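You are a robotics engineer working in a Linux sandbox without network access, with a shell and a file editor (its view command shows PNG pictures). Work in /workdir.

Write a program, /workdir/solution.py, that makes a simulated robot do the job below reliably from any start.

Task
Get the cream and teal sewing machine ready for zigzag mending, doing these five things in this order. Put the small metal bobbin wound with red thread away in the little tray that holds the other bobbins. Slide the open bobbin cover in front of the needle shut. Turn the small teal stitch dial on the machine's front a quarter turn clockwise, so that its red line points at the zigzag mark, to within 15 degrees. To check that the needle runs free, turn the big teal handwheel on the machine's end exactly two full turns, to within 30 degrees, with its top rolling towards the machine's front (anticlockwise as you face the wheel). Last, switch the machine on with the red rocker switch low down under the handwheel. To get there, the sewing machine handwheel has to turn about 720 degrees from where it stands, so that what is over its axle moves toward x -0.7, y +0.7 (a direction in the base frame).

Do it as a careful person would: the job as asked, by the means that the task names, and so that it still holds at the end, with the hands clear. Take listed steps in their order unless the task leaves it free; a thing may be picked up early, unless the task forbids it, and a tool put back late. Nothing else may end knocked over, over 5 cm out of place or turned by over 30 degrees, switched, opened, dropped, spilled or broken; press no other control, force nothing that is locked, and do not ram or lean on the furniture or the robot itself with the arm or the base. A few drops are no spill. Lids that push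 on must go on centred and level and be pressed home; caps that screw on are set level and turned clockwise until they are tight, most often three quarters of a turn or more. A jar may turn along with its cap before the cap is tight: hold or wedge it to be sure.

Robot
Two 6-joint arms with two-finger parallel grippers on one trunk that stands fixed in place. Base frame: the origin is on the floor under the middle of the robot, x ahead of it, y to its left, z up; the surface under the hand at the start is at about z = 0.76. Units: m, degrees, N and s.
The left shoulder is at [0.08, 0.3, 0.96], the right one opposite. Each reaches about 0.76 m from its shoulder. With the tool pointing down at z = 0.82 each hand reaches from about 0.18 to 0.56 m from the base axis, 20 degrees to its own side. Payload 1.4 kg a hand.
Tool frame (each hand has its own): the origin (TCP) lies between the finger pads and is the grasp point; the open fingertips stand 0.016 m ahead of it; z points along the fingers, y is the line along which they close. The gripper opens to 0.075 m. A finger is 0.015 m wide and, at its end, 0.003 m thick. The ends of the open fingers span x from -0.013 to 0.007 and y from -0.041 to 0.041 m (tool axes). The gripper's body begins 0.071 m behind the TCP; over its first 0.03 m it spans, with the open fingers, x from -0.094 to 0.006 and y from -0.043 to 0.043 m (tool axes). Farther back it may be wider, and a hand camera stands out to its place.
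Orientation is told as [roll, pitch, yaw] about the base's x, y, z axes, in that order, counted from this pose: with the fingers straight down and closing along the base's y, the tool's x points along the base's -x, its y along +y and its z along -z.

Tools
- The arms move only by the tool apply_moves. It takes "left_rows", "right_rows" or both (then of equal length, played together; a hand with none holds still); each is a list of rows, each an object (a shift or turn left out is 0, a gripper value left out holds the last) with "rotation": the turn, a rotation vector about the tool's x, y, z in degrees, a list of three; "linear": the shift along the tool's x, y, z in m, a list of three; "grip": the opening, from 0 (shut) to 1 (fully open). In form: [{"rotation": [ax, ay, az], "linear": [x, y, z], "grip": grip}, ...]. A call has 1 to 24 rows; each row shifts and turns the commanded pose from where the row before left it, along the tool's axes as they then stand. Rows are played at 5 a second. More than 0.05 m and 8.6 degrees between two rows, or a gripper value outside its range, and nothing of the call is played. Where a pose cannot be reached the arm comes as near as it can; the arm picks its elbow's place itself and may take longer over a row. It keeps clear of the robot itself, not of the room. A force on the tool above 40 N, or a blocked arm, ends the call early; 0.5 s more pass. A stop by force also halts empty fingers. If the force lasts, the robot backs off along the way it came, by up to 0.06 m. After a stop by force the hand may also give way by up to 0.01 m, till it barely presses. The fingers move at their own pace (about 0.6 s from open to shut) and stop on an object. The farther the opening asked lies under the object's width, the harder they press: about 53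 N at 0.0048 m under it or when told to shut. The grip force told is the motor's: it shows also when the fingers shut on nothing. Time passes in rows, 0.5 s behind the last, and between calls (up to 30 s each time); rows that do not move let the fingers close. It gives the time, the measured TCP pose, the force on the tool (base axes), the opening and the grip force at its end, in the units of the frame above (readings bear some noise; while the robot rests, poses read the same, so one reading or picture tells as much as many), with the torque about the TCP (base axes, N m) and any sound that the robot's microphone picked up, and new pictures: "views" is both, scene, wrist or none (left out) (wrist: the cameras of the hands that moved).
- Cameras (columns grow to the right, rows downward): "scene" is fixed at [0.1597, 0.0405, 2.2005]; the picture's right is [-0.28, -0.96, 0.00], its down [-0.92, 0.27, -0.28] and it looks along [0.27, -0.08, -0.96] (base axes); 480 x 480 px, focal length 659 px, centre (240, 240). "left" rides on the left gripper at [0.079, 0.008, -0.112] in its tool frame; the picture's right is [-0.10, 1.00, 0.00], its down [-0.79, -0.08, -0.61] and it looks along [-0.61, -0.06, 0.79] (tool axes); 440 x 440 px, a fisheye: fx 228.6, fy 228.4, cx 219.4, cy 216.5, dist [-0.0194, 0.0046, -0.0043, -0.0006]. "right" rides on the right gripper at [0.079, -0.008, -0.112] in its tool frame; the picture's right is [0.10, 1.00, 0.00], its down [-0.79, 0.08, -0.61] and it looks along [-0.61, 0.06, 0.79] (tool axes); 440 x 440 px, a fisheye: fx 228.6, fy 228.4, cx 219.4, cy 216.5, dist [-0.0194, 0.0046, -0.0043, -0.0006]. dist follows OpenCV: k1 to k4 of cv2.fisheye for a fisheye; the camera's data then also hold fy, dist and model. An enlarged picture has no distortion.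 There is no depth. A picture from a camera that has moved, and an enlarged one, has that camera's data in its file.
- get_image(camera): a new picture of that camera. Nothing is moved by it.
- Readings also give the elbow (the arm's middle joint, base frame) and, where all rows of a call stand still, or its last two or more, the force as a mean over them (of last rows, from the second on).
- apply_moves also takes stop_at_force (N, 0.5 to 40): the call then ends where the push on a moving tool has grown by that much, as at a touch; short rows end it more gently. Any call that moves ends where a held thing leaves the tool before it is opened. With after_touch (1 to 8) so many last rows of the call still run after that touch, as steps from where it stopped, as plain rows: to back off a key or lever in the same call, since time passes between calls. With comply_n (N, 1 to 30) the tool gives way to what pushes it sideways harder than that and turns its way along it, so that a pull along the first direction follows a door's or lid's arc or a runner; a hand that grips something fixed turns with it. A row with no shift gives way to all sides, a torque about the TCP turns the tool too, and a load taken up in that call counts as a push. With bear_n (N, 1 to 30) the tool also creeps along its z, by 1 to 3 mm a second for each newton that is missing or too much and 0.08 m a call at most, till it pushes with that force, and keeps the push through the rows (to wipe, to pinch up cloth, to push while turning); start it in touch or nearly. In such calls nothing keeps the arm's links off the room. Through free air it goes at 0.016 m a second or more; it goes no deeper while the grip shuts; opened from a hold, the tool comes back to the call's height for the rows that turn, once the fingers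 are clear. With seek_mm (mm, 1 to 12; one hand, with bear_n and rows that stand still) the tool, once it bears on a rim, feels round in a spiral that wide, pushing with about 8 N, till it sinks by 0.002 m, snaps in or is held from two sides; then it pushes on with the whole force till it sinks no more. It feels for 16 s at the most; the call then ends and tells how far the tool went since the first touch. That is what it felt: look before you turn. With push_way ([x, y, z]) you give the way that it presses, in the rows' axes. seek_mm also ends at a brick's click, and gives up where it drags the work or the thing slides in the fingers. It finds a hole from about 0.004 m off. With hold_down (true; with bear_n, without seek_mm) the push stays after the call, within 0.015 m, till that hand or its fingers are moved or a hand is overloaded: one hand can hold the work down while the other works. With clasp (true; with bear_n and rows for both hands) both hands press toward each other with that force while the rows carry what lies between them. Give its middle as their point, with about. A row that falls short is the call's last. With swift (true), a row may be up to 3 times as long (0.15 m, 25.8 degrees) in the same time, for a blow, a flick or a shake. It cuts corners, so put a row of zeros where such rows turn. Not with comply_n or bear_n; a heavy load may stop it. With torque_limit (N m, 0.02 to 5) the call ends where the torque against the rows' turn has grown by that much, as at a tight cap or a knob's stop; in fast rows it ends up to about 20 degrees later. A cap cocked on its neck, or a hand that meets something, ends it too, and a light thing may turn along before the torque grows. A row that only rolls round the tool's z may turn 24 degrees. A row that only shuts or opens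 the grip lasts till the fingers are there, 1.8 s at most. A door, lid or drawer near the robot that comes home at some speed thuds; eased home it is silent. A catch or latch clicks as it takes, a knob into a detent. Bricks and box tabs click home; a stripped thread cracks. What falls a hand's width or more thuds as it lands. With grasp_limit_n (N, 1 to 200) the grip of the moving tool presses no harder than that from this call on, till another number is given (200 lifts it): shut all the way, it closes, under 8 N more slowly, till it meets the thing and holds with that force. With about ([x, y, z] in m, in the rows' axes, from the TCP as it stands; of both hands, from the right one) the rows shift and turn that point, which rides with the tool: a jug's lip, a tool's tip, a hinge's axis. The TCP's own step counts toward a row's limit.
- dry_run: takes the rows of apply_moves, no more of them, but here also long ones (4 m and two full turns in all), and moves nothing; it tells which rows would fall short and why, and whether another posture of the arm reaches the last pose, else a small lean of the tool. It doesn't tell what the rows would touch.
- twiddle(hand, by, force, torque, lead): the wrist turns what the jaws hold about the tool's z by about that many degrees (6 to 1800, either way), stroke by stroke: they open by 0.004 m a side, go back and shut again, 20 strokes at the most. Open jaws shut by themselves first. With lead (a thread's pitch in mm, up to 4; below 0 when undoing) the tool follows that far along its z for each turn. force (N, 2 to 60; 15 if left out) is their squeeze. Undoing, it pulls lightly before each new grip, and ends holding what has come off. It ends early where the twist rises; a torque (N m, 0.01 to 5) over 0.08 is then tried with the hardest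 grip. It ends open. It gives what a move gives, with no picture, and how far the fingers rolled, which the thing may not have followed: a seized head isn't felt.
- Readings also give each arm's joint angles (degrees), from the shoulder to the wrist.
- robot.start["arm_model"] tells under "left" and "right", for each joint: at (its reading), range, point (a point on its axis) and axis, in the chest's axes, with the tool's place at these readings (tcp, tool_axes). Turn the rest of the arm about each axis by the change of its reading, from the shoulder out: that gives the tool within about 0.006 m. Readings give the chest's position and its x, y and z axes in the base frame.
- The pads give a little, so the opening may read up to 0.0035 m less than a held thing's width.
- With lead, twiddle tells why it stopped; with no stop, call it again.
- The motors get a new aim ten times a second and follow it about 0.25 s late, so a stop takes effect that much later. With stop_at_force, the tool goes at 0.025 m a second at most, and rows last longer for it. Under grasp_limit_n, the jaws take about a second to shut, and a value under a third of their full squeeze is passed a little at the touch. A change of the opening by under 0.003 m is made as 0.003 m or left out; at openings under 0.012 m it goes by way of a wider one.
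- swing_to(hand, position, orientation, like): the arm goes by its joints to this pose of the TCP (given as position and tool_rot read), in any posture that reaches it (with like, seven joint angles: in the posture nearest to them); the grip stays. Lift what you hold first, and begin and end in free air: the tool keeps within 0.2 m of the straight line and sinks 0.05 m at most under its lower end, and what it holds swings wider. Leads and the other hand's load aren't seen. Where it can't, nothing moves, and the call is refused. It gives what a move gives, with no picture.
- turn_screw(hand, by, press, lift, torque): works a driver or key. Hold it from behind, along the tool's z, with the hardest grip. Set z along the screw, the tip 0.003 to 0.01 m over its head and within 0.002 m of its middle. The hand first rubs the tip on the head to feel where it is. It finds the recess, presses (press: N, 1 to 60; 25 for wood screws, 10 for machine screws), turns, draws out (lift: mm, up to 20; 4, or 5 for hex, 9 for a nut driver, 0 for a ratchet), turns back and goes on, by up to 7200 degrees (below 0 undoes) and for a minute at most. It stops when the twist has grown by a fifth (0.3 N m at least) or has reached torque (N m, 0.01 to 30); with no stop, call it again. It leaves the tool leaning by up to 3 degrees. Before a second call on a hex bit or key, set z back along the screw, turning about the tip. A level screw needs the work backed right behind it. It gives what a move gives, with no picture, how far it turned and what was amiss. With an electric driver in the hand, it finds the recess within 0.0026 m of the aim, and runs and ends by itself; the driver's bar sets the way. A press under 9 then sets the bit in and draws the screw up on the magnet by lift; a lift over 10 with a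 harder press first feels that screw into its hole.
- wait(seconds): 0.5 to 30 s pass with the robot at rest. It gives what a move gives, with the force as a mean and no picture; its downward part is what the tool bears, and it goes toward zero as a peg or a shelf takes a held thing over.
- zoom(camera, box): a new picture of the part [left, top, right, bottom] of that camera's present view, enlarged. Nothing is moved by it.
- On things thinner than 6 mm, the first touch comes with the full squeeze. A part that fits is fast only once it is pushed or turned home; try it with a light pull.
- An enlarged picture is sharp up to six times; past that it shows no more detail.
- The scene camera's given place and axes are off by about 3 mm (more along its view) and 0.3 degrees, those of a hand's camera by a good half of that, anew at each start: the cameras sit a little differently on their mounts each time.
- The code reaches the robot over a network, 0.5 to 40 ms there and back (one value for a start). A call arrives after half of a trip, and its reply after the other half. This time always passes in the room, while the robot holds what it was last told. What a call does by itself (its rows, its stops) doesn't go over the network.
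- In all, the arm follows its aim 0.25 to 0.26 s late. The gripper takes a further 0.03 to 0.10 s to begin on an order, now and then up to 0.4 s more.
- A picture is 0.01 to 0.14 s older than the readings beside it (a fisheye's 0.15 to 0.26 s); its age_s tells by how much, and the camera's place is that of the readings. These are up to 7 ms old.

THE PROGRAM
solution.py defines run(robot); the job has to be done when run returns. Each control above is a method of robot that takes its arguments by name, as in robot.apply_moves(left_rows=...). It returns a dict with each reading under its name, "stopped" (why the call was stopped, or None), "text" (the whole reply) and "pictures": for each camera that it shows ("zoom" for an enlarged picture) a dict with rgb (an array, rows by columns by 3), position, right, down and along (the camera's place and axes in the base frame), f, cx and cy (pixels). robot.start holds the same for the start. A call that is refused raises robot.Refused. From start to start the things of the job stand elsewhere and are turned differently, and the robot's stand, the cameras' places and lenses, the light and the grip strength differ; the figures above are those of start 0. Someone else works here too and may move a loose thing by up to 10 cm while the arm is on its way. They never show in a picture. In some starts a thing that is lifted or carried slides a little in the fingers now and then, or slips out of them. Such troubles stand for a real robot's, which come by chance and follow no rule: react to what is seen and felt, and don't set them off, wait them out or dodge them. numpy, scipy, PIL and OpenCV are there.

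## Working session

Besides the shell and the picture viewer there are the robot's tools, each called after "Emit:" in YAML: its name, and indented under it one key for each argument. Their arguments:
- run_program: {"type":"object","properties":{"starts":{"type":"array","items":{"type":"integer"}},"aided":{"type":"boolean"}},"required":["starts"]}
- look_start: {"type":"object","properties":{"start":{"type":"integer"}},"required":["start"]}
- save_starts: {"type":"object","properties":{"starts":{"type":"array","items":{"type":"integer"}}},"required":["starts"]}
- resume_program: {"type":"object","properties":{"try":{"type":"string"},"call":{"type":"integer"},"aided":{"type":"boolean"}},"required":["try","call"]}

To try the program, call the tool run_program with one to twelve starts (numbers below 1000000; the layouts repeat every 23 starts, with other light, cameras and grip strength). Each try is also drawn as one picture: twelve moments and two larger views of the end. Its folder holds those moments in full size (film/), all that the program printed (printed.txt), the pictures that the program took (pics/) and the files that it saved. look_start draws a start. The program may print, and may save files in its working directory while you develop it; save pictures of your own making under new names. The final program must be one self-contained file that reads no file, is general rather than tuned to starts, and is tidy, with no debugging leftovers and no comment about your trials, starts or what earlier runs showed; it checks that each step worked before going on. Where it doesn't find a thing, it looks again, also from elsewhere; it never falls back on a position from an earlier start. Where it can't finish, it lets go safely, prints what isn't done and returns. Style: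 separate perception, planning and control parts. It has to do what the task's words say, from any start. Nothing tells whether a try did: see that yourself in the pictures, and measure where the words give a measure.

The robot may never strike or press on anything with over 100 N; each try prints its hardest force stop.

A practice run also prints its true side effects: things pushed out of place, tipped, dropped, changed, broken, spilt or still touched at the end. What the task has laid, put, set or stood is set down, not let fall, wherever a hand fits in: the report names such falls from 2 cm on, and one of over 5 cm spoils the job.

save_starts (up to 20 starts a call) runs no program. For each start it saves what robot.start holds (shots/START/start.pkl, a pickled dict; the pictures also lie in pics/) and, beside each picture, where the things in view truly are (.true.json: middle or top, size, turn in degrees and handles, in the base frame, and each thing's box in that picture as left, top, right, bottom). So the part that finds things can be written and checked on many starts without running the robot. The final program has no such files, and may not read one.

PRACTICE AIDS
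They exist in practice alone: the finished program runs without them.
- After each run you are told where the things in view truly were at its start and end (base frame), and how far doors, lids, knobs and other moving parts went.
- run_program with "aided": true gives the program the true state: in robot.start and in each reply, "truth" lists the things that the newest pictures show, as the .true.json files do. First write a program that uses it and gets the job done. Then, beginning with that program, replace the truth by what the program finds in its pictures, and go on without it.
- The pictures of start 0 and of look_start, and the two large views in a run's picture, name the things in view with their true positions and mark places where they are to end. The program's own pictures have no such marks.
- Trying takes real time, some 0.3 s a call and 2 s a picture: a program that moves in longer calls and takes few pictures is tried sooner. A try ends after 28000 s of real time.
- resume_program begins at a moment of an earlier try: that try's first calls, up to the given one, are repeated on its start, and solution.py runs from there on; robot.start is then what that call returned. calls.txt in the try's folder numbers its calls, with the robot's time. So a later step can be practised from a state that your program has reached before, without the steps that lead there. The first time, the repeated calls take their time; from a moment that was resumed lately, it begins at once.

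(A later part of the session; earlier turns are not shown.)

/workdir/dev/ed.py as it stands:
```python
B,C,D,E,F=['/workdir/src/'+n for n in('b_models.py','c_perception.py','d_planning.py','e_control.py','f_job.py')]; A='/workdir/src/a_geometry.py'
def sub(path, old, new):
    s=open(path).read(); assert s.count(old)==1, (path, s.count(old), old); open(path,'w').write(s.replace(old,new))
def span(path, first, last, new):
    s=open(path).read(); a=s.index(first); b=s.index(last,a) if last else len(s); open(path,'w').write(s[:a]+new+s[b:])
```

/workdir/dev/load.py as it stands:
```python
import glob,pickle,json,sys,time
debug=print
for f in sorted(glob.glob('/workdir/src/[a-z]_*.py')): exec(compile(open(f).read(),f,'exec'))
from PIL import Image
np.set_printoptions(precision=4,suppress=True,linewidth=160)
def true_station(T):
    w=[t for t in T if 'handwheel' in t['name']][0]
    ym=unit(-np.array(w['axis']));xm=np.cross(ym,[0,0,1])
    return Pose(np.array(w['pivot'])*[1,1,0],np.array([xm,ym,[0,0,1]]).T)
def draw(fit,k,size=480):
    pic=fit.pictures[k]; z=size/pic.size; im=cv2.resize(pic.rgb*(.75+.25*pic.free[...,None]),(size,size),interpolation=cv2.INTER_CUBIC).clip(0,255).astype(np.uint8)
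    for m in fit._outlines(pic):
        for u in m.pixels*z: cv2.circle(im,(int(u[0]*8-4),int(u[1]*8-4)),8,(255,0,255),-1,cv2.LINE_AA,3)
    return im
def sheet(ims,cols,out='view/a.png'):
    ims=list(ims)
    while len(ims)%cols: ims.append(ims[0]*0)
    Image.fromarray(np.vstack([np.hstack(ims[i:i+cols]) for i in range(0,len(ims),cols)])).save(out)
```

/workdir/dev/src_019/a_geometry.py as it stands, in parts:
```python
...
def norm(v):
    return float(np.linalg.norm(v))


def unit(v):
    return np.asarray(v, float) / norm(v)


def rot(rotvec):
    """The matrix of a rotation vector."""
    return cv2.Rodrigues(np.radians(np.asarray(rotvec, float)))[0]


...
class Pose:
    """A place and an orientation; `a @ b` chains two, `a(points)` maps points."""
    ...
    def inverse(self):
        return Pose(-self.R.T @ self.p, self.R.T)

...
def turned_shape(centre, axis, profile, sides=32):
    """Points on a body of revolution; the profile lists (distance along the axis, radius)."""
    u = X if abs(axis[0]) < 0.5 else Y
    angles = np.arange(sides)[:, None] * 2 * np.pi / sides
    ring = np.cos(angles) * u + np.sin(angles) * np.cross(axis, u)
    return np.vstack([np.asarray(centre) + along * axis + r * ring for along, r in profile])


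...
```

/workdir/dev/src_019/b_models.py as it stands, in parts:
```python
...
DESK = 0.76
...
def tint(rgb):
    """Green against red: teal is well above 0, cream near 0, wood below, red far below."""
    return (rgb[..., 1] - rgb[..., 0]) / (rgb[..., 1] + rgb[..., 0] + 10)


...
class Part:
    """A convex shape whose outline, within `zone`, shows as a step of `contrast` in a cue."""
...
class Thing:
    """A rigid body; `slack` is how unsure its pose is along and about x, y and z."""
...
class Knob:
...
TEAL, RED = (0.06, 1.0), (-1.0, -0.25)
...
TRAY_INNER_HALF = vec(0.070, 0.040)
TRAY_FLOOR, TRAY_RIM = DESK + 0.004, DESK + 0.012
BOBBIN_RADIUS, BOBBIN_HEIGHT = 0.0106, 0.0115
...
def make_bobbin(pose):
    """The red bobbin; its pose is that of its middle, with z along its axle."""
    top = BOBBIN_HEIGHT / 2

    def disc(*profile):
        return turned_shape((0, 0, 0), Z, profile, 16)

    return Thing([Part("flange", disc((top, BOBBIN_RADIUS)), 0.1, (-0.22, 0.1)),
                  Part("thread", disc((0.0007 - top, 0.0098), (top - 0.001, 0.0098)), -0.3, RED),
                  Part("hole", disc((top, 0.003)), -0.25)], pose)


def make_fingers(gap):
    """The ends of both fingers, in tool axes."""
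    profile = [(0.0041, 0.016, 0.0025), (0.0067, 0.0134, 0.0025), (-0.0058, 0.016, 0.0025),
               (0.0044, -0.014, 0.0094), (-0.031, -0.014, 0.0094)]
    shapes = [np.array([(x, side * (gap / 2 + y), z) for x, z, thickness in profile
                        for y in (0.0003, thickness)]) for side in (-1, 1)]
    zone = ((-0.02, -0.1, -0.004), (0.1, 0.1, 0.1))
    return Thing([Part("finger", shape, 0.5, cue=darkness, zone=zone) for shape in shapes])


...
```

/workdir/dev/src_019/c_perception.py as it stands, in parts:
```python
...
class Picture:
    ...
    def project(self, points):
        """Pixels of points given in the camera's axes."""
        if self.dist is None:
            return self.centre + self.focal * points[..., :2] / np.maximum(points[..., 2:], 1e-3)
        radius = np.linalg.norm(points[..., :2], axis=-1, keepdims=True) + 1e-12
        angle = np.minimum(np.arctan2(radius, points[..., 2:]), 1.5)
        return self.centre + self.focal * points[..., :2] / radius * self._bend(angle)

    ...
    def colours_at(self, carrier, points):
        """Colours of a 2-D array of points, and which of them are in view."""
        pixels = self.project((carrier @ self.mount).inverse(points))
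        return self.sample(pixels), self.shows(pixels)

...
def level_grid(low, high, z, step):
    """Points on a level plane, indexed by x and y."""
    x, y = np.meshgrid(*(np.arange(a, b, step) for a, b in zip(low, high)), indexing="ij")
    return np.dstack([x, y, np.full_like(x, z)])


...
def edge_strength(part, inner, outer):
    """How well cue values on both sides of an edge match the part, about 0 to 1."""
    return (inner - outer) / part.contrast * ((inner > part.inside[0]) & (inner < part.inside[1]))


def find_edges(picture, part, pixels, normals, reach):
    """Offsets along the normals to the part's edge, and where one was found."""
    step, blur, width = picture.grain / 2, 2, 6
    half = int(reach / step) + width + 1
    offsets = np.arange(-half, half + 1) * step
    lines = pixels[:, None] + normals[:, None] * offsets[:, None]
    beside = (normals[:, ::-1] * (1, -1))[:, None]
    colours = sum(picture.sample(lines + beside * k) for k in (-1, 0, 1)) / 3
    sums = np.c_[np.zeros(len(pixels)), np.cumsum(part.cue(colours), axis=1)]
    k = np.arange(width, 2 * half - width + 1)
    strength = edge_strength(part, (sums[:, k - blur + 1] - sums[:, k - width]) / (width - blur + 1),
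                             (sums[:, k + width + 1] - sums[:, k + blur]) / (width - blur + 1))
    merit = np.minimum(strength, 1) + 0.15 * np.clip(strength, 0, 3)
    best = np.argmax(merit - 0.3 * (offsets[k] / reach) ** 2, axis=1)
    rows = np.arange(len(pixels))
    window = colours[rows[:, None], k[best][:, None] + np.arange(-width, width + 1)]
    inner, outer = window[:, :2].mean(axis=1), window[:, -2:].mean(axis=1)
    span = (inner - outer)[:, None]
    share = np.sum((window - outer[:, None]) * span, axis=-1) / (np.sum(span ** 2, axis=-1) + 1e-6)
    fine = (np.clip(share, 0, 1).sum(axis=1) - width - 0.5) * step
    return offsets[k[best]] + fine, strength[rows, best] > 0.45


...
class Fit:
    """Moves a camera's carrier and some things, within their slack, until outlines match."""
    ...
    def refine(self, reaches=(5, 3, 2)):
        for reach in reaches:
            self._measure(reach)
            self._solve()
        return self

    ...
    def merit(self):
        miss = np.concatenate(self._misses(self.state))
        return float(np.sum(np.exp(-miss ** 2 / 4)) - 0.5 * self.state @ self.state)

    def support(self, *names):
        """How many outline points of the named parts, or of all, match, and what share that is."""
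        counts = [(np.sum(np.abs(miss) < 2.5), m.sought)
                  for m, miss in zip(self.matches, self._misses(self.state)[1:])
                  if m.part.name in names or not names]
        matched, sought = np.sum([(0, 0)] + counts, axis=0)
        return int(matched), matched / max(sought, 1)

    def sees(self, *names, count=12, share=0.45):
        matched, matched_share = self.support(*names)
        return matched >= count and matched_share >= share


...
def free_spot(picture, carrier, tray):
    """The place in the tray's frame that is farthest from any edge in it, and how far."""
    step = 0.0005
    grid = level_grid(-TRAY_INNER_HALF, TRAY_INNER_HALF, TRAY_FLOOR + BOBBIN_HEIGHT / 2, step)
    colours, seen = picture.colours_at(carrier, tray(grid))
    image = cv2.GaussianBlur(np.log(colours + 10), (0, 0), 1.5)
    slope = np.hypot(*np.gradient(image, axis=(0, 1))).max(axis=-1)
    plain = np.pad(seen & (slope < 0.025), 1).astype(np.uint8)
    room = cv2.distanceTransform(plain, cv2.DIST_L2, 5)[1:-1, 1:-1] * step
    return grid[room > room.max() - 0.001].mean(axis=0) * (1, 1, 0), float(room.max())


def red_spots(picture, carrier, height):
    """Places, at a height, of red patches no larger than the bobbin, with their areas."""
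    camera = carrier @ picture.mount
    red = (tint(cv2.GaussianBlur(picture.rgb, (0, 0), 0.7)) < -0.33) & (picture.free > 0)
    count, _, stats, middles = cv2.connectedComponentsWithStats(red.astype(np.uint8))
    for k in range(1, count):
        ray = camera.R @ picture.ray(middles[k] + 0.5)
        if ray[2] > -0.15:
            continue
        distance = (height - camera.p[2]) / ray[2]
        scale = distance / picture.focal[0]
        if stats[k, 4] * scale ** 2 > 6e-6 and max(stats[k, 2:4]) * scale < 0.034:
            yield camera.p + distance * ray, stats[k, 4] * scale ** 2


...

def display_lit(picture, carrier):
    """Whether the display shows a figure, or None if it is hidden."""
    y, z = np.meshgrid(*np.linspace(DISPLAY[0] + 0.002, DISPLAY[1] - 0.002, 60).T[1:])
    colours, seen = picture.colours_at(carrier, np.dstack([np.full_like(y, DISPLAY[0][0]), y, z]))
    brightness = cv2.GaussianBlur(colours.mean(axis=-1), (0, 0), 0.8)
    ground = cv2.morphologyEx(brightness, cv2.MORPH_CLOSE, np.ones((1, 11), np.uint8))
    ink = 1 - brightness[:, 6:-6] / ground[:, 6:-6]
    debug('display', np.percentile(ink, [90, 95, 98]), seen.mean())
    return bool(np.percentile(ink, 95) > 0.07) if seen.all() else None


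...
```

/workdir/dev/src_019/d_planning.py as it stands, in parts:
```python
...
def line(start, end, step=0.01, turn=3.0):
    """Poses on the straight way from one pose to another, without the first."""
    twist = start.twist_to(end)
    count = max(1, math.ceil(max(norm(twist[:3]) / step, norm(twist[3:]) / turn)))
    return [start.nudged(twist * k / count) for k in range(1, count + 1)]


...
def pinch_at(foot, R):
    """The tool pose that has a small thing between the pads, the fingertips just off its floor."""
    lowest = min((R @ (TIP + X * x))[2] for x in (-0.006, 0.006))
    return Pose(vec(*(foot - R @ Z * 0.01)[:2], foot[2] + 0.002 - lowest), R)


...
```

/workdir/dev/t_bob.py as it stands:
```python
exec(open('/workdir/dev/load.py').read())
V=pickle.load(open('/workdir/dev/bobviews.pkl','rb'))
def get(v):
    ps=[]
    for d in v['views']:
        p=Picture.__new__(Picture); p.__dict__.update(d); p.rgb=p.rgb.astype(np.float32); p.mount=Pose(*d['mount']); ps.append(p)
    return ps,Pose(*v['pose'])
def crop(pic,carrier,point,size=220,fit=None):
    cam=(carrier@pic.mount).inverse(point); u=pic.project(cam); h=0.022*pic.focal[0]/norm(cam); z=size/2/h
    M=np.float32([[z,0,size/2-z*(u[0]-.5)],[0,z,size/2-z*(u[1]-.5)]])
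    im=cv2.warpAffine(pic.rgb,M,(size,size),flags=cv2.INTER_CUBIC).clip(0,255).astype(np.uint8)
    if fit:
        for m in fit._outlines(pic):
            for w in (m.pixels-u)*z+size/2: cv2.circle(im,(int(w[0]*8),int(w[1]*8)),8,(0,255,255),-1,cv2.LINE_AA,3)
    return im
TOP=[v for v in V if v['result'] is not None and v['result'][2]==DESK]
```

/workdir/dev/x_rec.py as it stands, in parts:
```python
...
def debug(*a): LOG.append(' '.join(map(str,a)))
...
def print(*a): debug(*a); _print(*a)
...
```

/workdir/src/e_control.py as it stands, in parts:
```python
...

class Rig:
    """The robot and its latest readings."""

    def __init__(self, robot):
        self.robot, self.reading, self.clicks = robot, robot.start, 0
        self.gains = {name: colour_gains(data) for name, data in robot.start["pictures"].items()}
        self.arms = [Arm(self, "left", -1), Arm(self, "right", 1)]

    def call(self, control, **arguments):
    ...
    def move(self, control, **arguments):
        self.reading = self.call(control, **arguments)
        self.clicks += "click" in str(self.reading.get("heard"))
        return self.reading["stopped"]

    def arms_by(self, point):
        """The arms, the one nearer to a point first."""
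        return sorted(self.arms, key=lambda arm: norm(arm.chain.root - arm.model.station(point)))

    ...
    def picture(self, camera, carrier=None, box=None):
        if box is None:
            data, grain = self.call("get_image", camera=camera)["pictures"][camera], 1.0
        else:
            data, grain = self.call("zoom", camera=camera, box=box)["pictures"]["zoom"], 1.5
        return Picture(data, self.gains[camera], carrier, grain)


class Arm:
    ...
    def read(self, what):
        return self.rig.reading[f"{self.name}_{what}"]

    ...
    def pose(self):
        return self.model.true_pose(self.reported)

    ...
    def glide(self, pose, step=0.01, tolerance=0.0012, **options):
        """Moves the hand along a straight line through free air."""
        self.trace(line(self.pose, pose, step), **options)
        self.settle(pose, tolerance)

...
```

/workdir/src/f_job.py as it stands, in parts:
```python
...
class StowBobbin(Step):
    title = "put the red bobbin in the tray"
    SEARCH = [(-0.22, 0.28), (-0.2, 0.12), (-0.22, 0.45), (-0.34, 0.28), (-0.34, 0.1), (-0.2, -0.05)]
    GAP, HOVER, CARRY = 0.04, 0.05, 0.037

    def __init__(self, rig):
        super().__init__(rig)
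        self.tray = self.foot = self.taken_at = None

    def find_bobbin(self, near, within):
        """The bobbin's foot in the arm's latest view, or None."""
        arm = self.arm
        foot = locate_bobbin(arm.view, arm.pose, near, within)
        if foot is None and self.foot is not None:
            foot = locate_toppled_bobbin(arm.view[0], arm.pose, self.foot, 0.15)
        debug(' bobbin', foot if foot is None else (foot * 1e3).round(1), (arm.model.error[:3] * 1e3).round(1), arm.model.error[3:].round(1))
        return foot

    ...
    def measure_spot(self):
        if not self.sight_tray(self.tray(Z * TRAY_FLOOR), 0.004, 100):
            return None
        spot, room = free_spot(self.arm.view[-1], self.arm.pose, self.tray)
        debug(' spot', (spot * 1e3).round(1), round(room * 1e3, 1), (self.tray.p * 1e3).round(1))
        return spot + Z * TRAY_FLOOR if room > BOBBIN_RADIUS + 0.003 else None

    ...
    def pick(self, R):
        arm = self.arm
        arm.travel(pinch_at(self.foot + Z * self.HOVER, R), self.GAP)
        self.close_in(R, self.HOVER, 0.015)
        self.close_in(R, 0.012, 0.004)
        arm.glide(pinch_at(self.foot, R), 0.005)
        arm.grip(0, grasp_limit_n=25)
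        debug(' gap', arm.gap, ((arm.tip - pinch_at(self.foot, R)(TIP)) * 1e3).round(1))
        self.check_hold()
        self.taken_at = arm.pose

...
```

View /workdir/view/a.png

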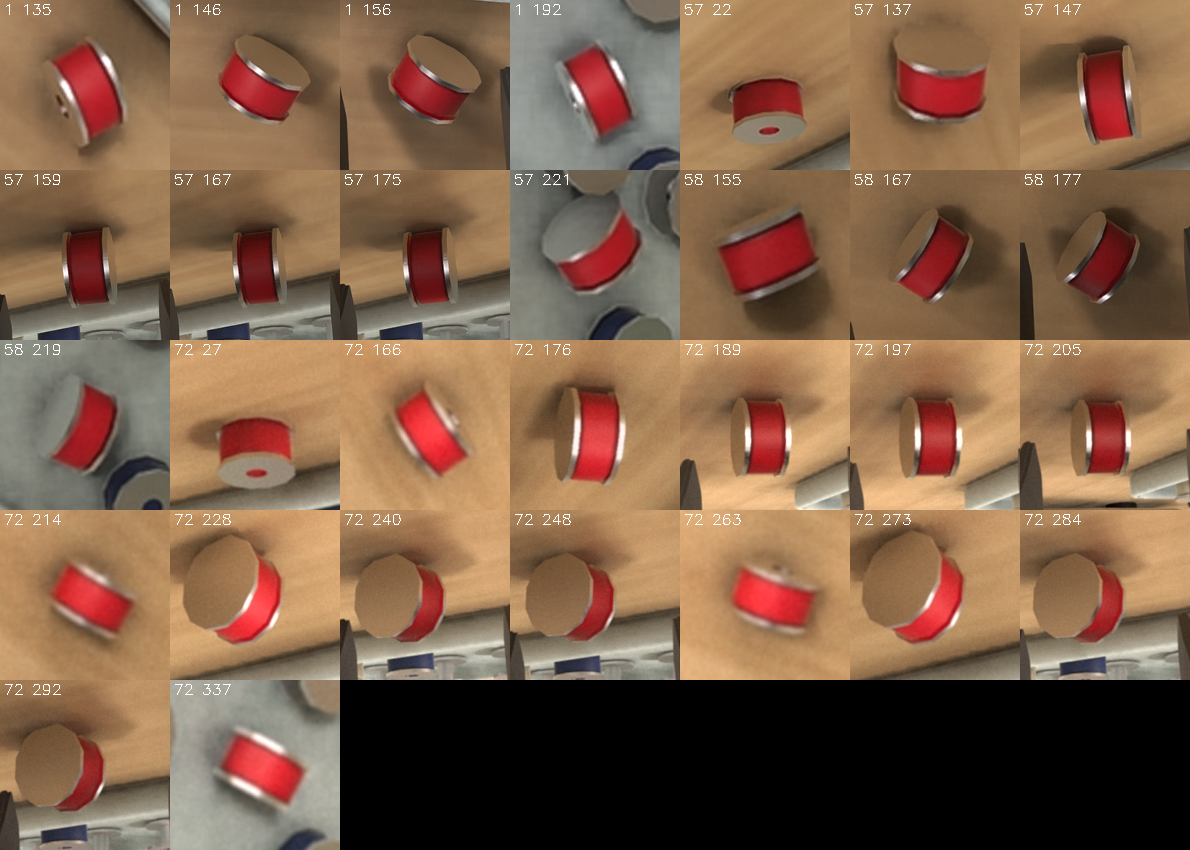

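```bash
cd /workdir && cp -r src dev/src_020 && python - <<'E'
exec(open('dev/ed.py').read())
span(C,"def red_spots(","def display_lit(",'''def red_rays(picture, carrier):
    """Sight lines to red patches on the desk that are no larger than the bobbin."""
    camera = carrier @ picture.mount
    red = (tint(cv2.GaussianBlur(picture.rgb, (0, 0), 0.7)) < -0.33) & (picture.free > 0)
    count, _, stats, middles = cv2.connectedComponentsWithStats(red.astype(np.uint8))
    for k in range(1, count):
        ray = camera.R @ picture.ray(middles[k] + 0.5)
        scale = (DESK + BOBBIN_RADIUS - camera.p[2]) / min(ray[2], -0.01) / picture.focal[0]
        if ray[2] < -0.15 and stats[k, 4] * scale ** 2 > 6e-6 and stats[k, 2:4].max() * scale < 0.034:
            yield ray


def guess_bobbins(eye, ray, floor, toppled):
    """Feet and axes of bobbins whose thread, or the hole in whose top, lies on a sight line."""
    stances = [(np.eye(3), BOBBIN_HEIGHT / 2)]
    if toppled:
        back = math.degrees(math.atan2(-ray[1], -ray[0]))
        stances += [(rot(Z * (back + turn)) @ rot(Y * 90), BOBBIN_RADIUS)
                    for turn in range(-80, 81, 20)]
    marks = [(R, rise, 0.8 * BOBBIN_RADIUS * unit(R @ ((R.T @ -ray) * (1, 1, 0))))
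             for R, rise in stances] + [(*stances[0], Z * BOBBIN_HEIGHT / 2)]
    for R, rise, mark in marks:
        spot = eye + ray * (floor + rise + mark[2] - eye[2]) / ray[2]
        yield Pose(spot - mark, R), rise


def locate_bobbin(pictures, carrier, near, within, toppled):
    """The foot of the red bobbin within a distance of a place, or None; it may be toppled."""
    eye, best = (carrier @ pictures[0].mount).p, (0.0, None)
    for ray in itertools.chain(*(red_rays(picture, carrier) for picture in pictures)):
        for guess, rise in guess_bobbins(eye, ray, near[2], toppled):
            if norm(guess.p - near) > within:
                continue
            bobbin = replace(make_bobbin(guess), slack=(0.004, 0.004, 0.0015, 0, 0, 10))
            fit = Fit(pictures, Thing([], carrier), [bobbin], spacing=2.0).refine((4, 3, 2))
            if fit.sees("flange", "thread", "hole", count=20, share=0.3) and fit.merit() > best[0]:
                best = (fit.merit(), fit.pose(bobbin).p - Z * rise)
    return best[1]


''')
E
cat > /tmp/a.py <<'E'
exec(open('/workdir/dev/t_bob.py').read())
FITS=[]; _i=Fit.__init__
def init(s,*a,**k): _i(s,*a,**k); FITS.append(s)
Fit.__init__=init
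ims=[]; t0=time.time(); diffs=[]
for v in V:
    ps,c=get(v); FITS.clear()
    r=locate_bobbin(ps,c,v['near'],v['within'],True); old=v['result']
    up=[f for f in FITS if f.things[0].pose.R[2,2]>.5]; tp=[f for f in FITS if f not in up]
    mu,mt=[max([f.merit() for f in g]+[0]) for g in (up,tp)]
    if old is not None and old[2]!=DESK and r is not None and mu>mt:
        diffs.append((norm(r-old),mt/mu)); continue
    f=max(FITS,key=lambda f:f.merit()) if FITS else None
    print(v['run'][5:],v['call'],None if old is None else (old*1e3).round(0),None if r is None else (r*1e3).round(1),'up %.0f top %.0f'%(mu,mt),f and ('%d %.2f'%f.support(),round(math.degrees(math.atan2(*f.pose(f.things[0]).R[1::-1,2])))%180))
    if r is not None:
        im=crop(ps[-1],c,r+Z*.0106,170,f); cv2.putText(im,v['run'][14:]+' %d'%v['call'],(3,14),0,.5,(255,255,255),1); ims.append(im)
print(len(diffs),np.max(diffs,axis=0),np.percentile(diffs,90,axis=0),(time.time()-t0)/len(V))
sheet(ims,7)
E
python /tmp/a.py
```

```text
020_start1 24 None None up 0 top 0 None
020_start1 135 [-226.  303.  760.] [-221.   303.4  751.9] up 24 top 29 ('56 0.35', 69)
020_start1 146 [-227.  302.  760.] [-225.6  300.7  755.7] up 31 top 53 ('78 0.40', 66)
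020_start1 156 [-226.  299.  760.] [-224.4  297.5  755.2] up 35 top 62 ('83 0.37', 66)
020_start1 192 [-262.  361.  760.] [-261.5  360.7  761. ] up 26 top 57 ('96 0.62', 71)
020_start57 22 [-270.  263.  760.] None up 0 top 0 None
020_start57 137 [-298.  272.  760.] [-295.7  274.4  755.3] up 29 top 51 ('72 0.37', 158)
020_start57 147 [-303.  271.  760.] [-295.3  283.2  754.7] up 20 top 80 ('122 0.64', 144)
020_start57 159 [-307.  265.  760.] [-296.4  282.   757. ] up 40 top 94 ('132 0.65', 143)
020_start57 167 [-309.  265.  760.] [-297.2  283.2  756.7] up 14 top 88 ('124 0.62', 144)
020_start57 175 [-309.  264.  760.] [-296.1  283.3  756.4] up 14 top 83 ('123 0.62', 143)
020_start57 221 [-255.  369.  760.] [-257.3  370.8  760.3] up 28 top 53 ('74 0.43', 154)
020_start58 26 None None up 0 top 0 None
020_start58 155 [-292.  287.  760.] [-290.9  287.1  754.6] up 30 top 71 ('103 0.60', 148)
020_start58 167 [-291.  289.  760.] [-290.8  285.4  755.1] up 32 top 34 ('63 0.34', 164)
020_start58 177 [-290.  290.  760.] [-291.7  283.5  752.5] up 39 top 51 ('79 0.37', 147)
020_start58 219 [-258.  357.  760.] [-258.4  355.9  758.1] up 32 top 46 ('76 0.46', 10)
020_start72 27 [-245.  277.  760.] None up 0 top 0 None
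020_start72 166 [-272.  265.  760.] [-263.5  265.2  753.1] up 33 top 53 ('100 0.61', 96)
020_start72 176 [-278.  266.  760.] [-267.9  272.1  755.7] up 23 top 56 ('82 0.42', 123)
020_start72 189 [-282.  263.  760.] [-263.1  273.3  757. ] up 28 top 71 ('107 0.54', 121)
020_start72 197 [-279.  266.  760.] [-262.3  274.   757.5] up 29 top 69 ('104 0.53', 120)
020_start72 205 [-287.  263.  760.] [-265.9  274.8  757.2] up 20 top 67 ('102 0.51', 121)
020_start72 214 [-273.  267.  760.] [-267.4  268.   753.3] up 19 top 54 ('77 0.52', 96)
020_start72 228 [-275.  272.  760.] [-270.7  268.7  760.2] up 22 top 64 ('78 0.34', 99)
020_start72 240 [-277.  269.  760.] [-272.2  264.9  761.4] up 10 top 64 ('74 0.30', 99)
020_start72 248 [-279.  266.  760.] [-271.9  266.3  759.8] up 11 top 64 ('74 0.30', 99)
020_start72 256 None [-271.9  281.3  757.2] up 12 top 60 ('72 0.30', 98)
020_start72 263 [-274.  267.  760.] [-269.   265.2  753. ] up 17 top 34 ('56 0.37', 96)
020_start72 273 [-277.  274.  760.] [-273.8  267.6  761.2] up 22 top 62 ('76 0.33', 98)
020_start72 284 [-281.  271.  760.] [-273.9  270.8  760.3] up 10 top 65 ('76 0.31', 100)
020_start72 292 [-282.  268.  760.] [-275.2  268.4  760. ] up 12 top 62 ('73 0.30', 97)
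020_start72 337 [-268.  362.  760.] [-264.3  362.3  758.6] up 27 top 74 ('101 0.67', 100)
018_start46 64 None [-310.2  220.4  749.9] up 43 top 26 ('104 0.49', 0)
018_start46 67 None None up 33 top 26 ('45 0.26', 0)
018_start46 70 None [-283.2  239.3  752.1] up 61 top 24 ('100 0.54', 0)
84 [0.0005 0.5312] [0.0002 0.4016] 0.6746326386928558
```

View /workdir/view/a.png

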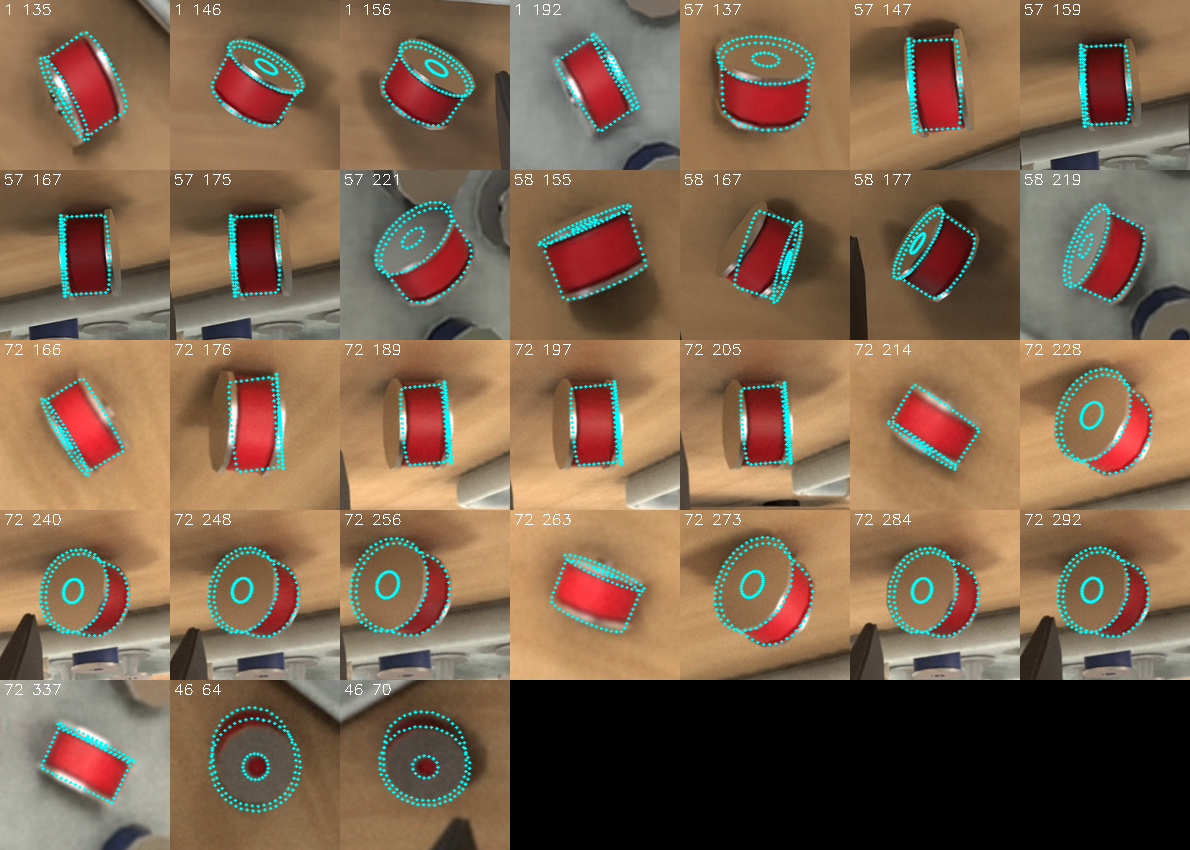

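```bash
cd /workdir && cat > /tmp/b.py <<'E'
exec(open('/workdir/dev/t_bob.py').read())
FITS=[]; _i=Fit.__init__
def init(s,*a,**k): _i(s,*a,**k); FITS.append(s)
Fit.__init__=init
S=[]
for v in V:
    ps,c=get(v); FITS.clear()
    r=locate_bobbin(ps,c,v['near'],v['within'],True)
    if r is None: continue
    f=max(FITS,key=lambda f:f.merit()); P=f.pose(f.things[0]); up=P.R[2,2]>.5
    floor=TRAY_FLOOR if r[1]>.34 else DESK; z=floor+(BOBBIN_HEIGHT/2 if up else 0.0104)
    eye=(c@ps[0].mount).p; p=eye+(P.p-eye)*(z-eye[2])/(P.p[2]-eye[2])
    S.append((ps,c,Pose(p,P.R),up,-unit(p-eye)[2]))
Fit.__init__=_i
def ev(rf,tn,rt,far,near,show=False):
    top=BOBBIN_HEIGHT/2; disc=lambda *p: turned_shape((0,0,0),Z,p,16)
    parts=[Part("flange",disc((top,rf),(top-tn,rf)),0.1,(-0.22,0.1)),Part("thread",disc((far-top,rt),(top-near,rt)),-0.3,RED),Part("hole",disc((top,0.003)),-0.25)]
    out=[]
    for ps,c,P,up,el in S:
        b=Thing(parts,P,(0.004,0.004,0.0015,0,0,10)); f=Fit(ps,Thing([],c),[b],spacing=2.0).refine((4,3,2)); d=f.pose(b).p-P.p
        out.append((up,el,d[2]*1e3,norm(d[:2])*1e3,f.merit()))
    o=np.array(out); u=o[:,0]>0; g=o[:,1]<.55
    s=' '.join('%s %.1f±%.1f xy %.1f m %.0f |'%(n,o[k,2].mean(),o[k,2].std(),o[k,3].mean(),o[k,4].mean()) for n,k in(('up steep',u&~g),('up low',u&g),('top steep',~u&~g),('top low',~u&g)))
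    print(np.array([rf,tn,rt,far,near])*1e3,s)
for p in [(10.6,0,9.8,.7,1),(10.6,0,9.8,1.2,1.2),(10.6,.6,9.8,1.2,1.2),(10.6,1,9.8,1.2,1.2),(10.4,1,9.5,1.2,1.2),(10.4,.6,9.5,1.2,1.2),(10.4,.6,9.5,1.5,1.5),(10.4,1,9.2,1.2,1.2),(10.4,1,9.5,1.5,1.5),(10.4,1.2,9.8,1.5,1.5)]: ev(*np.array(p)*1e-3)
E
python /tmp/b.py
```

```text
[10.6  0.   9.8  0.7  1. ] up steep 0.4±3.6 xy 1.2 m 113 | up low -0.2±0.9 xy 1.8 m 113 | top steep -6.4±1.7 xy 3.4 m 51 | top low -1.5±2.0 xy 5.5 m 71 |
[10.6  0.   9.8  1.2  1.2] up steep 0.8±3.8 xy 1.5 m 109 | up low 0.6±1.0 xy 1.9 m 113 | top steep -6.0±2.2 xy 3.2 m 57 | top low -1.1±1.9 xy 4.8 m 75 |
[10.6  0.6  9.8  1.2  1.2] up steep 0.1±3.7 xy 1.2 m 108 | up low 0.7±0.9 xy 2.0 m 126 | top steep -5.1±2.6 xy 2.5 m 59 | top low -0.4±1.5 xy 3.8 m 80 |
[10.6  1.   9.8  1.2  1.2] up steep -0.2±3.1 xy 1.1 m 106 | up low 0.5±0.9 xy 1.7 m 128 | top steep -4.5±3.0 xy 2.2 m 58 | top low -0.1±1.3 xy 2.9 m 80 |
[10.4  1.   9.5  1.2  1.2] up steep 1.7±3.4 xy 1.7 m 104 | up low 1.5±0.9 xy 3.5 m 131 | top steep -2.7±3.3 xy 1.9 m 61 | top low 0.9±1.3 xy 2.9 m 80 |
[10.4  0.6  9.5  1.2  1.2] up steep 2.2±3.4 xy 2.1 m 106 | up low 1.6±1.0 xy 3.8 m 129 | top steep -3.2±2.8 xy 1.7 m 62 | top low 0.5±1.5 xy 3.5 m 78 |
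[10.4  0.6  9.5  1.5  1.5] up steep 2.4±3.4 xy 2.3 m 103 | up low 1.9±0.9 xy 4.7 m 125 | top steep -2.6±3.2 xy 1.7 m 65 | top low 0.9±1.5 xy 3.3 m 78 |
[10.4  1.   9.2  1.2  1.2] up steep 1.9±3.3 xy 1.9 m 97 | up low 2.1±0.9 xy 5.0 m 130 | top steep -0.9±3.7 xy 1.9 m 59 | top low 1.8±1.3 xy 4.6 m 78 |
[10.4  1.   9.5  1.5  1.5] up steep 1.8±3.3 xy 1.8 m 102 | up low 1.8±0.9 xy 4.4 m 127 | top steep -2.0±3.5 xy 1.9 m 64 | top low 1.2±1.3 xy 3.4 m 78 |
[10.4  1.2  9.8  1.5  1.5] up steep 1.3±2.6 xy 1.4 m 107 | up low 1.3±1.0 xy 3.2 m 126 | top steep -3.7±3.3 xy 2.1 m 60 | top low 0.4±1.3 xy 2.7 m 78 |
```

```bash
cd /workdir && sed -i 's/def ev(rf,tn,rt,far,near,show=False)/def ev(rf,tn,rt,far,near,sz)/; s/(0.004,0.004,0.0015,0,0,10))/(0.004,0.004,sz,0,0,10))/; s/near\])\*1e3,s/near,sz])*1e3,s/; $d' /tmp/b.py && cat >> /tmp/b.py <<'E'
for p in [(10.6,1.1,9.8,1.2,1.2,s) for s in(1.5,.8,.5,.3)]+[(10.5,1.1,9.7,1.2,1.2,.5),(10.6,1.1,9.6,1.2,1.2,.5),(10.6,1.2,9.8,1.4,1.4,.5)]: ev(*np.array(p)*1e-3)
E
python /tmp/b.py
```

```text
[10.6  1.1  9.8  1.2  1.2  1.5] up steep -0.2±2.5 xy 1.0 m 106 | up low 0.4±0.9 xy 1.6 m 128 | top steep -4.3±3.1 xy 2.2 m 58 | top low -0.1±1.4 xy 2.9 m 80 |
[10.6  1.1  9.8  1.2  1.2  0.8] up steep -0.1±1.1 xy 0.6 m 106 | up low 0.4±0.8 xy 1.5 m 127 | top steep -1.6±1.1 xy 0.9 m 60 | top low -0.1±1.0 xy 2.3 m 79 |
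[10.6  1.1  9.8  1.2  1.2  0.5] up steep -0.1±0.6 xy 0.4 m 106 | up low 0.3±0.7 xy 1.2 m 127 | top steep -0.7±0.4 xy 0.5 m 61 | top low -0.1±0.6 xy 1.6 m 79 |
[10.6  1.1  9.8  1.2  1.2  0.3] up steep -0.0±0.3 xy 0.2 m 106 | up low 0.2±0.4 xy 0.7 m 127 | top steep -0.2±0.2 xy 0.5 m 61 | top low -0.1±0.3 xy 0.9 m 79 |
[10.5  1.1  9.7  1.2  1.2  0.5] up steep 0.3±0.6 xy 0.4 m 107 | up low 0.6±0.6 xy 1.5 m 128 | top steep -0.6±0.5 xy 0.5 m 62 | top low 0.0±0.5 xy 1.4 m 80 |
[10.6  1.1  9.6  1.2  1.2  0.5] up steep -0.0±0.6 xy 0.3 m 102 | up low 0.6±0.6 xy 1.6 m 127 | top steep -0.4±0.5 xy 0.6 m 61 | top low 0.2±0.5 xy 1.3 m 79 |
[10.6  1.2  9.8  1.4  1.4  0.5] up steep -0.1±0.6 xy 0.3 m 103 | up low 0.4±0.7 xy 1.3 m 124 | top steep -0.6±0.5 xy 0.6 m 61 | top low 0.1±0.5 xy 1.3 m 77 |
```

```bash
cd /workdir && python - <<'E'
exec(open('dev/ed.py').read())
span(B,"    top = BOBBIN_HEIGHT / 2\n","def make_fingers",'''    top, under = BOBBIN_HEIGHT / 2, BOBBIN_HEIGHT / 2 - 0.0012

    def disc(radius, *heights):
        return turned_shape((0, 0, 0), Z, [(height, radius) for height in heights], 16)

    return Thing([Part("flange", disc(BOBBIN_RADIUS, under, top), 0.1, (-0.22, 0.1)),
                  Part("thread", disc(0.0098, -under, under), -0.3, RED),
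                  Part("hole", disc(0.003, top), -0.25)], pose, (0.004, 0.004, 0.0007, 0, 0, 10))


''')
sub(C,'''            bobbin = replace(make_bobbin(guess), slack=(0.004, 0.004, 0.0015, 0, 0, 10))
''','''            bobbin = make_bobbin(guess)
''')
sub(C,'fit.sees("flange", "thread", "hole", count=20, share=0.3)','fit.sees("flange", "thread", count=20, share=0.3)')
span(F,"        foot = locate_bobbin(arm.view, arm.pose, near, within)","        debug(' bobbin'",'''        foot = locate_bobbin(arm.view, arm.pose, near, within, self.touched)
''')
sub(F,'''        self.tray = self.foot = self.taken_at = None
''','''        self.tray = self.foot = self.taken_at = None
        self.touched = False
''')
sub(F,'''        arm.glide(pinch_at(self.foot, R), 0.005)
''','''        self.touched = True
        arm.glide(pinch_at(self.foot, R), 0.005)
''')
E
cat > /tmp/a.py <<'E'
exec(open('/workdir/dev/t_bob.py').read())
FITS=[]; _i=Fit.__init__
def init(s,*a,**k): _i(s,*a,**k); FITS.append(s)
Fit.__init__=init
diffs=[]; false=[]
for v in V:
    ps,c=get(v); FITS.clear()
    r=locate_bobbin(ps,c,v['near'],0.6 if v['within']>.1 else v['within'],True); old=v['result']
    f=max(FITS,key=lambda f:f.merit()) if FITS else None
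    for g in FITS:
        p=g.pose(g.things[0]).p
        if r is None or norm(p-r)>.03: false.append((g.support('flange','thread'),g.merit(),v['run'][5:],v['call'],(p*1e3).round(),g.things[0].pose.R[2,2]>.5))
    if old is not None and old[2]!=DESK and r is not None and f.things[0].pose.R[2,2]>.5:
        diffs.append((norm((r-old)[:2]),f.support('flange','thread')[1],f.merit())); continue
    print(v['run'][5:],v['call'],None if r is None else (r*1e3).round(1),f and ('%d %.2f'%f.support('flange','thread'),round(f.merit())))
print(len(diffs),np.max(diffs,axis=0),np.min(diffs,axis=0))
for x in sorted(false,key=lambda x:-x[0][1])[:8]: print(x)
E
python /tmp/a.py
```

```text
020_start1 24 None None
020_start1 135 [-224.5  301.5  758.7] ('80 0.54', 46)
020_start1 146 [-225.5  303.4  760.4] ('80 0.49', 66)
020_start1 156 [-224.4  300.9  759.9] ('86 0.48', 72)
020_start1 192 [-261.9  360.7  762.2] ('86 0.61', 63)
020_start57 22 None None
020_start57 137 [-299.8  273.9  760.4] ('82 0.48', 73)
020_start57 147 [-299.3  277.3  758.9] ('133 0.82', 112)
020_start57 159 [-300.2  276.6  759.1] ('130 0.76', 112)
020_start57 167 [-301.3  277.2  758.9] ('126 0.75', 106)
020_start57 175 [-300.6  277.   758.8] ('129 0.77', 105)
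020_start57 221 [-260.3  370.9  763.7] ('74 0.47', 63)
020_start58 26 None None
020_start58 155 [-291.9  287.2  758.8] ('106 0.68', 79)
020_start58 167 [-292.2  287.8  758.6] ('80 0.50', 60)
020_start58 177 [-292.4  288.   759.1] ('89 0.51', 72)
020_start58 219 [-261.5  356.5  763.8] ('73 0.48', 65)
020_start72 27 None None
020_start72 166 [-266.4  264.9  756.7] ('83 0.54', 54)
020_start72 176 [-272.4  267.   759.4] ('89 0.53', 68)
020_start72 189 [-269.3  269.8  759. ] ('126 0.75', 99)
020_start72 197 [-268.2  270.7  759.7] ('124 0.74', 98)
020_start72 205 [-272.6  271.1  759.1] ('127 0.76', 98)
020_start72 214 [-269.8  267.6  758.1] ('82 0.59', 58)
020_start72 228 [-271.4  267.1  761. ] ('76 0.42', 61)
020_start72 240 [-271.2  268.3  760.4] ('78 0.41', 66)
020_start72 248 [-272.5  265.5  760.1] ('77 0.41', 66)
020_start72 256 [-273.8  264.1  760.5] ('73 0.39', 62)
020_start72 263 [-271.5  266.5  758.1] ('53 0.38', 38)
020_start72 273 [-274.   267.3  761.3] ('76 0.41', 59)
020_start72 284 [-274.4  270.2  760.4] ('79 0.42', 67)
020_start72 292 [-276.3  266.4  760.6] ('74 0.39', 62)
020_start72 337 [-267.   362.2  762.3] ('97 0.70', 83)
019_start53 82 None ('39 0.23', 44)
019_start58 73 None ('43 0.26', 51)
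018_start46 64 None ('52 0.29', 46)
018_start46 67 None ('31 0.21', 29)
018_start46 70 [-283.   242.6  759.4] ('66 0.40', 61)
018_start46 121 None ('30 0.18', 38)
018_start50 72 None ('36 0.22', 41)
018_start55 53 None ('45 0.27', 55)
018_start66 56 None ('38 0.23', 47)
78 [  0.0061   0.7584 162.2292] [ 0.      0.319  57.8895]
((5, np.float64(1.0)), 2.242695307248911, '020_start72', 337, array([-130., -203.,  775.]), np.False_)
((5, np.float64(1.0)), 3.457636979172132, '020_start72', 337, array([-134., -196.,  774.]), np.False_)
((5, np.float64(1.0)), 2.0240949841301443, '018_start46', 73, array([-141., -176.,  771.]), np.False_)
((5, np.float64(0.8333333333333334)), 2.7496794198075696, '019_start58', 13, array([-208., -200.,  766.]), np.True_)
((5, np.float64(0.8333333333333334)), 1.3384624053911103, '018_start46', 73, array([-136., -183.,  771.]), np.False_)
((4, np.float64(0.8)), 3.071283944845076, '020_start72', 337, array([-136., -190.,  775.]), np.False_)
((11, np.float64(0.7857142857142857)), 3.141626677995375, '019_start53', 11, array([-226., -122.,  770.]), np.False_)
((18, np.float64(0.782608695652174)), 2.4462157994973506, '019_start53', 11, array([-226., -125.,  771.]), np.False_)
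```

```bash
cd /workdir && python - <<'E'
exec(open('dev/ed.py').read())
sub(C,'fit.sees("flange", "thread", count=20, share=0.3)','fit.sees(count=20, share=0.22)')
E
sed -i "s/support('flange','thread')/support()/g; s/key=lambda x:-x\[0\]\[1\]/key=lambda x:-x[1]/; s/^    print(v\['run'\]/    if r is None or f.support()[1]<.36: print(v['run']/" /tmp/a.py && python /tmp/a.py
```

```text
020_start1 24 None None
020_start57 22 None None
020_start58 26 None None
020_start72 27 None None
020_start72 228 [-271.4  267.1  761. ] ('76 0.33', 61)
020_start72 240 [-271.2  268.3  760.4] ('78 0.32', 66)
020_start72 248 [-272.5  265.5  760.1] ('77 0.32', 66)
020_start72 256 [-273.8  264.1  760.5] ('73 0.30', 62)
020_start72 263 [-271.5  266.5  758.1] ('53 0.34', 38)
020_start72 273 [-274.   267.3  761.3] ('76 0.33', 59)
020_start72 284 [-274.4  270.2  760.4] ('79 0.32', 67)
020_start72 292 [-276.3  266.4  760.6] ('74 0.30', 62)
018_start46 64 [-313.5  220.7  759.9] ('70 0.33', 46)
018_start46 67 [-196.1  248.1  761.5] ('38 0.22', 29)
84 [  0.0061   0.789  162.2292] [ 0.     0.288 38.471]
((47, np.float64(0.19747899159663865)), 35.637062790891875, '020_start57', 46, array([-268.,  261.,  771.]), np.False_)
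((46, np.float64(0.19327731092436976)), 34.9147085152978, '020_start57', 46, array([-267.,  261.,  771.]), np.False_)
((48, np.float64(0.200836820083682)), 33.623524796217986, '020_start57', 46, array([-266.,  262.,  771.]), np.False_)
((46, np.float64(0.1908713692946058)), 32.17172990699159, '020_start57', 46, array([-268.,  261.,  771.]), np.False_)
((44, np.float64(0.18410041841004185)), 31.46530469311248, '020_start57', 46, array([-266.,  261.,  771.]), np.False_)
((45, np.float64(0.18828451882845187)), 30.229379439764823, '019_start84', 32, array([-251.,  248.,  771.]), np.False_)
((41, np.float64(0.17012448132780084)), 30.0816049784273, '018_start51', 36, array([-258.,  274.,  771.]), np.False_)
((42, np.float64(0.17647058823529413)), 29.52452867468933, '019_start84', 32, array([-253.,  248.,  771.]), np.False_)
```

```bash
cd /workdir && grep -E "^ *(5[5-9]|6[0-9]|7[0-6]) " runs/018_start46/log.txt | cut -c1-150; cat > /tmp/c.py <<'E'
exec(open('/workdir/dev/t_bob.py').read())
ims=[]
for v in V:
    if v['run'].endswith('46') and v['call'] in(64,67,70):
        ps,c=get(v); r=locate_bobbin(ps,c,v['near'],.6,True)
        im=cv2.resize(ps[0].rgb.clip(0,255).astype(np.uint8),(400,400)); u=ps[0].project((c@ps[0].mount).inverse(r))*400/440
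        cv2.circle(im,(int(u[0]),int(u[1])),16,(0,255,255),1); ims.append(im); print(v['call'],c.p,c.R[:,2])
sheet(ims,3)
E
python /tmp/c.py
```

```text
  64  bobbin None [  1.8 -13.1   8.2] [ 4.8 -2.4 -1.3]
  67  bobbin None [  1.8 -13.1   8.2] [ 4.8 -2.4 -1.3]
  70  bobbin None [  1.8 -13.1   8.2] [ 4.8 -2.4 -1.3]
  73  bobbin [-253.4  237.8  757.7] [  4.6 -10.4   3.8] [ 4.8 -3.6 -1.4]
  76  spot [-16.8 -17.9   0. ] 18.1 [-293.8  293.7    0. ]
64 [-0.2801  0.2149  0.8283] [ 0.1434  0.0949 -0.9851]
67 [-0.2623  0.2104  0.8625] [ 0.212   0.1863 -0.9593]
70 [-0.2446  0.2599  0.8453] [ 0.2252  0.0539 -0.9728]
```

View /workdir/view/a.png

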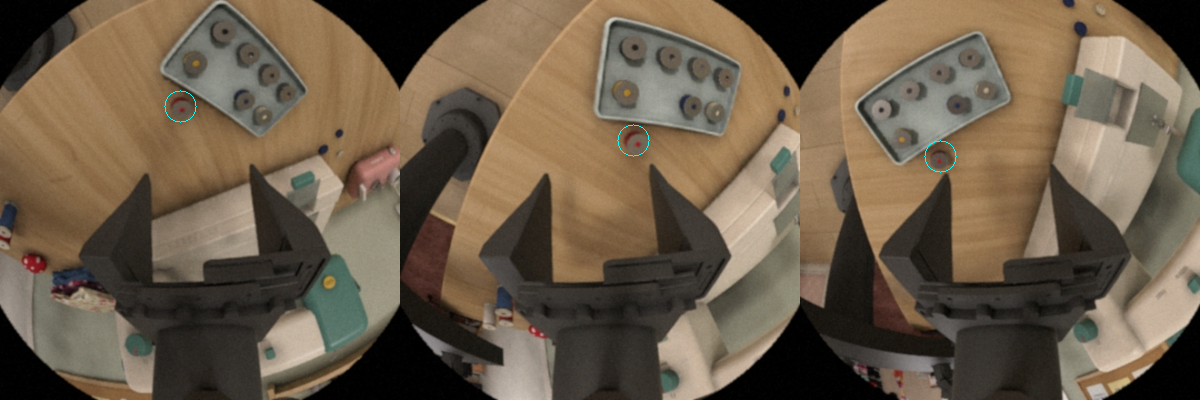

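```bash
cd /workdir && python - <<'E'
exec(open('dev/ed.py').read())
sub(C,'''    return grid[room > room.max() - 0.001].mean(axis=0) * (1, 1, 0), float(room.max())
''','''    peak = np.unravel_index(np.argmax(cv2.GaussianBlur(room, (0, 0), 6)), room.shape)
    return grid[peak], float(room[peak])
''')
sub(C,'''    """The place in the tray's frame that is farthest from any edge in it, and how far."""''','''    """The place on the tray's floor, in its frame, that has the most room, and that room."""''')
sub(C,'''    grid = level_grid(-TRAY_INNER_HALF, TRAY_INNER_HALF, TRAY_FLOOR + BOBBIN_HEIGHT / 2, step)
    colours, seen = picture.colours_at(carrier, tray(grid))
''','''    grid = level_grid(-TRAY_INNER_HALF, TRAY_INNER_HALF, TRAY_FLOOR, step)
    colours, seen = picture.colours_at(carrier, tray(grid + Z * BOBBIN_HEIGHT / 2))
''')
sub(F,"return spot + Z * TRAY_FLOOR if room","return spot if room")
sub(C,'''        scale = (DESK + BOBBIN_RADIUS - camera.p[2]) / min(ray[2], -0.01) / picture.focal[0]
        if ray[2] < -0.15 and stats[k, 4] * scale ** 2 > 6e-6 and stats[k, 2:4].max() * scale < 0.034:
            yield ray
''','''        if ray[2] > -0.15:
            continue
        scale = (DESK + BOBBIN_RADIUS - camera.p[2]) / ray[2] / picture.focal[0]
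        if stats[k, 4] * scale ** 2 > 6e-6 and max(stats[k, 2:4]) * scale < 0.034:
            yield ray
''')
sub(C,'''    strength = edge_strength(part, (sums[:, k - blur + 1] - sums[:, k - width]) / (width - blur + 1),
                             (sums[:, k + width + 1] - sums[:, k + blur]) / (width - blur + 1))
''','''    run = width - blur + 1
    strength = edge_strength(part, (sums[:, k - blur + 1] - sums[:, k - width]) / run,
                             (sums[:, k + width + 1] - sums[:, k + blur]) / run)
''')
sub(F,'''    SEARCH = [(-0.22, 0.28), (-0.2, 0.12), (-0.22, 0.45), (-0.34, 0.28), (-0.34, 0.1), (-0.2, -0.05)]
''','''    SEARCH = [(-0.22, 0.28), (-0.2, 0.12), (-0.22, 0.45), (-0.34, 0.28), (-0.34, 0.1), (-0.2, 0.0)]
''')
# stops
sub(E,'''class Rig:''','''class Stopped(Trouble):
    """The robot ended a move early."""


class Rig:''')
sub(E,'''        self.clicks += "click" in str(self.reading.get("heard"))
        return self.reading["stopped"]
''','''        self.clicks += "click" in str(self.reading.get("heard"))
        if self.reading["stopped"]:
            for arm in self.arms:
                arm.aim = arm.joints
            raise Stopped(self.reading["stopped"])
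''')
E
grep -n "stopped\|Stopped\|\.play(\|\.follow(\|\.press(" src/e_control.py src/f_job.py; grep -h STOP runs/*/log.txt | cut -c6- | sed 's/STOP [0-9]* //; s/[0-9.]\+/N/g' | sort | uniq -c
```

```text
src/e_control.py:22:class Stopped(Trouble):
src/e_control.py:43:        if self.reading["stopped"]:
src/e_control.py:46:            raise Stopped(self.reading["stopped"])
src/e_control.py:108:        """Commands joint angles, a row each; tells whether the robot stopped it early."""
src/e_control.py:132:        return self.play(aims, **options)
src/e_control.py:135:        if self.follow([self.posture(pose) for pose in poses], **options):
src/e_control.py:140:        if self.play(joint_line(self.aim, aim, 0.8, least=3)):
src/e_control.py:175:        if self.follow(path, grip=gap):
src/e_control.py:185:        self.play([], grip=gap, **options)
src/e_control.py:261:        return self.play(joint_line(self.aim, aim, pace), rest=2)
src/e_control.py:274:        stopped = self.play([self.posture(step) + lead for step in line(self.pose, pose, 0.004)])
src/e_control.py:276:        return not stopped and way @ (pose(TIP) - self.tip) < 0.007
src/e_control.py:285:            stopped = self.press(pose.shifted(way * (gone + step)), way * force, lead, 0.3)
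src/e_control.py:288:            if stopped or self.rig.clicks > clicks or force >= limit or gone > travel + 0.008:
src/e_control.py:294:        self.press(pose.shifted(way * (gone - 0.008)), way * 0.0, 0.0, 1.0)
src/f_job.py:335:            arm.follow(joint_line(arm.joints, arm.chain.joints(lookout)))
src/f_job.py:378:        print(f"Stopped: {trouble}.")
      3 stopped in row N (left hand): the force on the tool passed its limit at N N (the readings are from after the stop); the commanded pose is now the measured one
      2 stopped in row N (right hand): the arm was blocked (hand on something outside); the commanded pose is now the measured one
      3 stopped in row N (right hand): the force on the tool passed its limit at N N (the readings are from after the stop); the commanded pose is now the measured one
```

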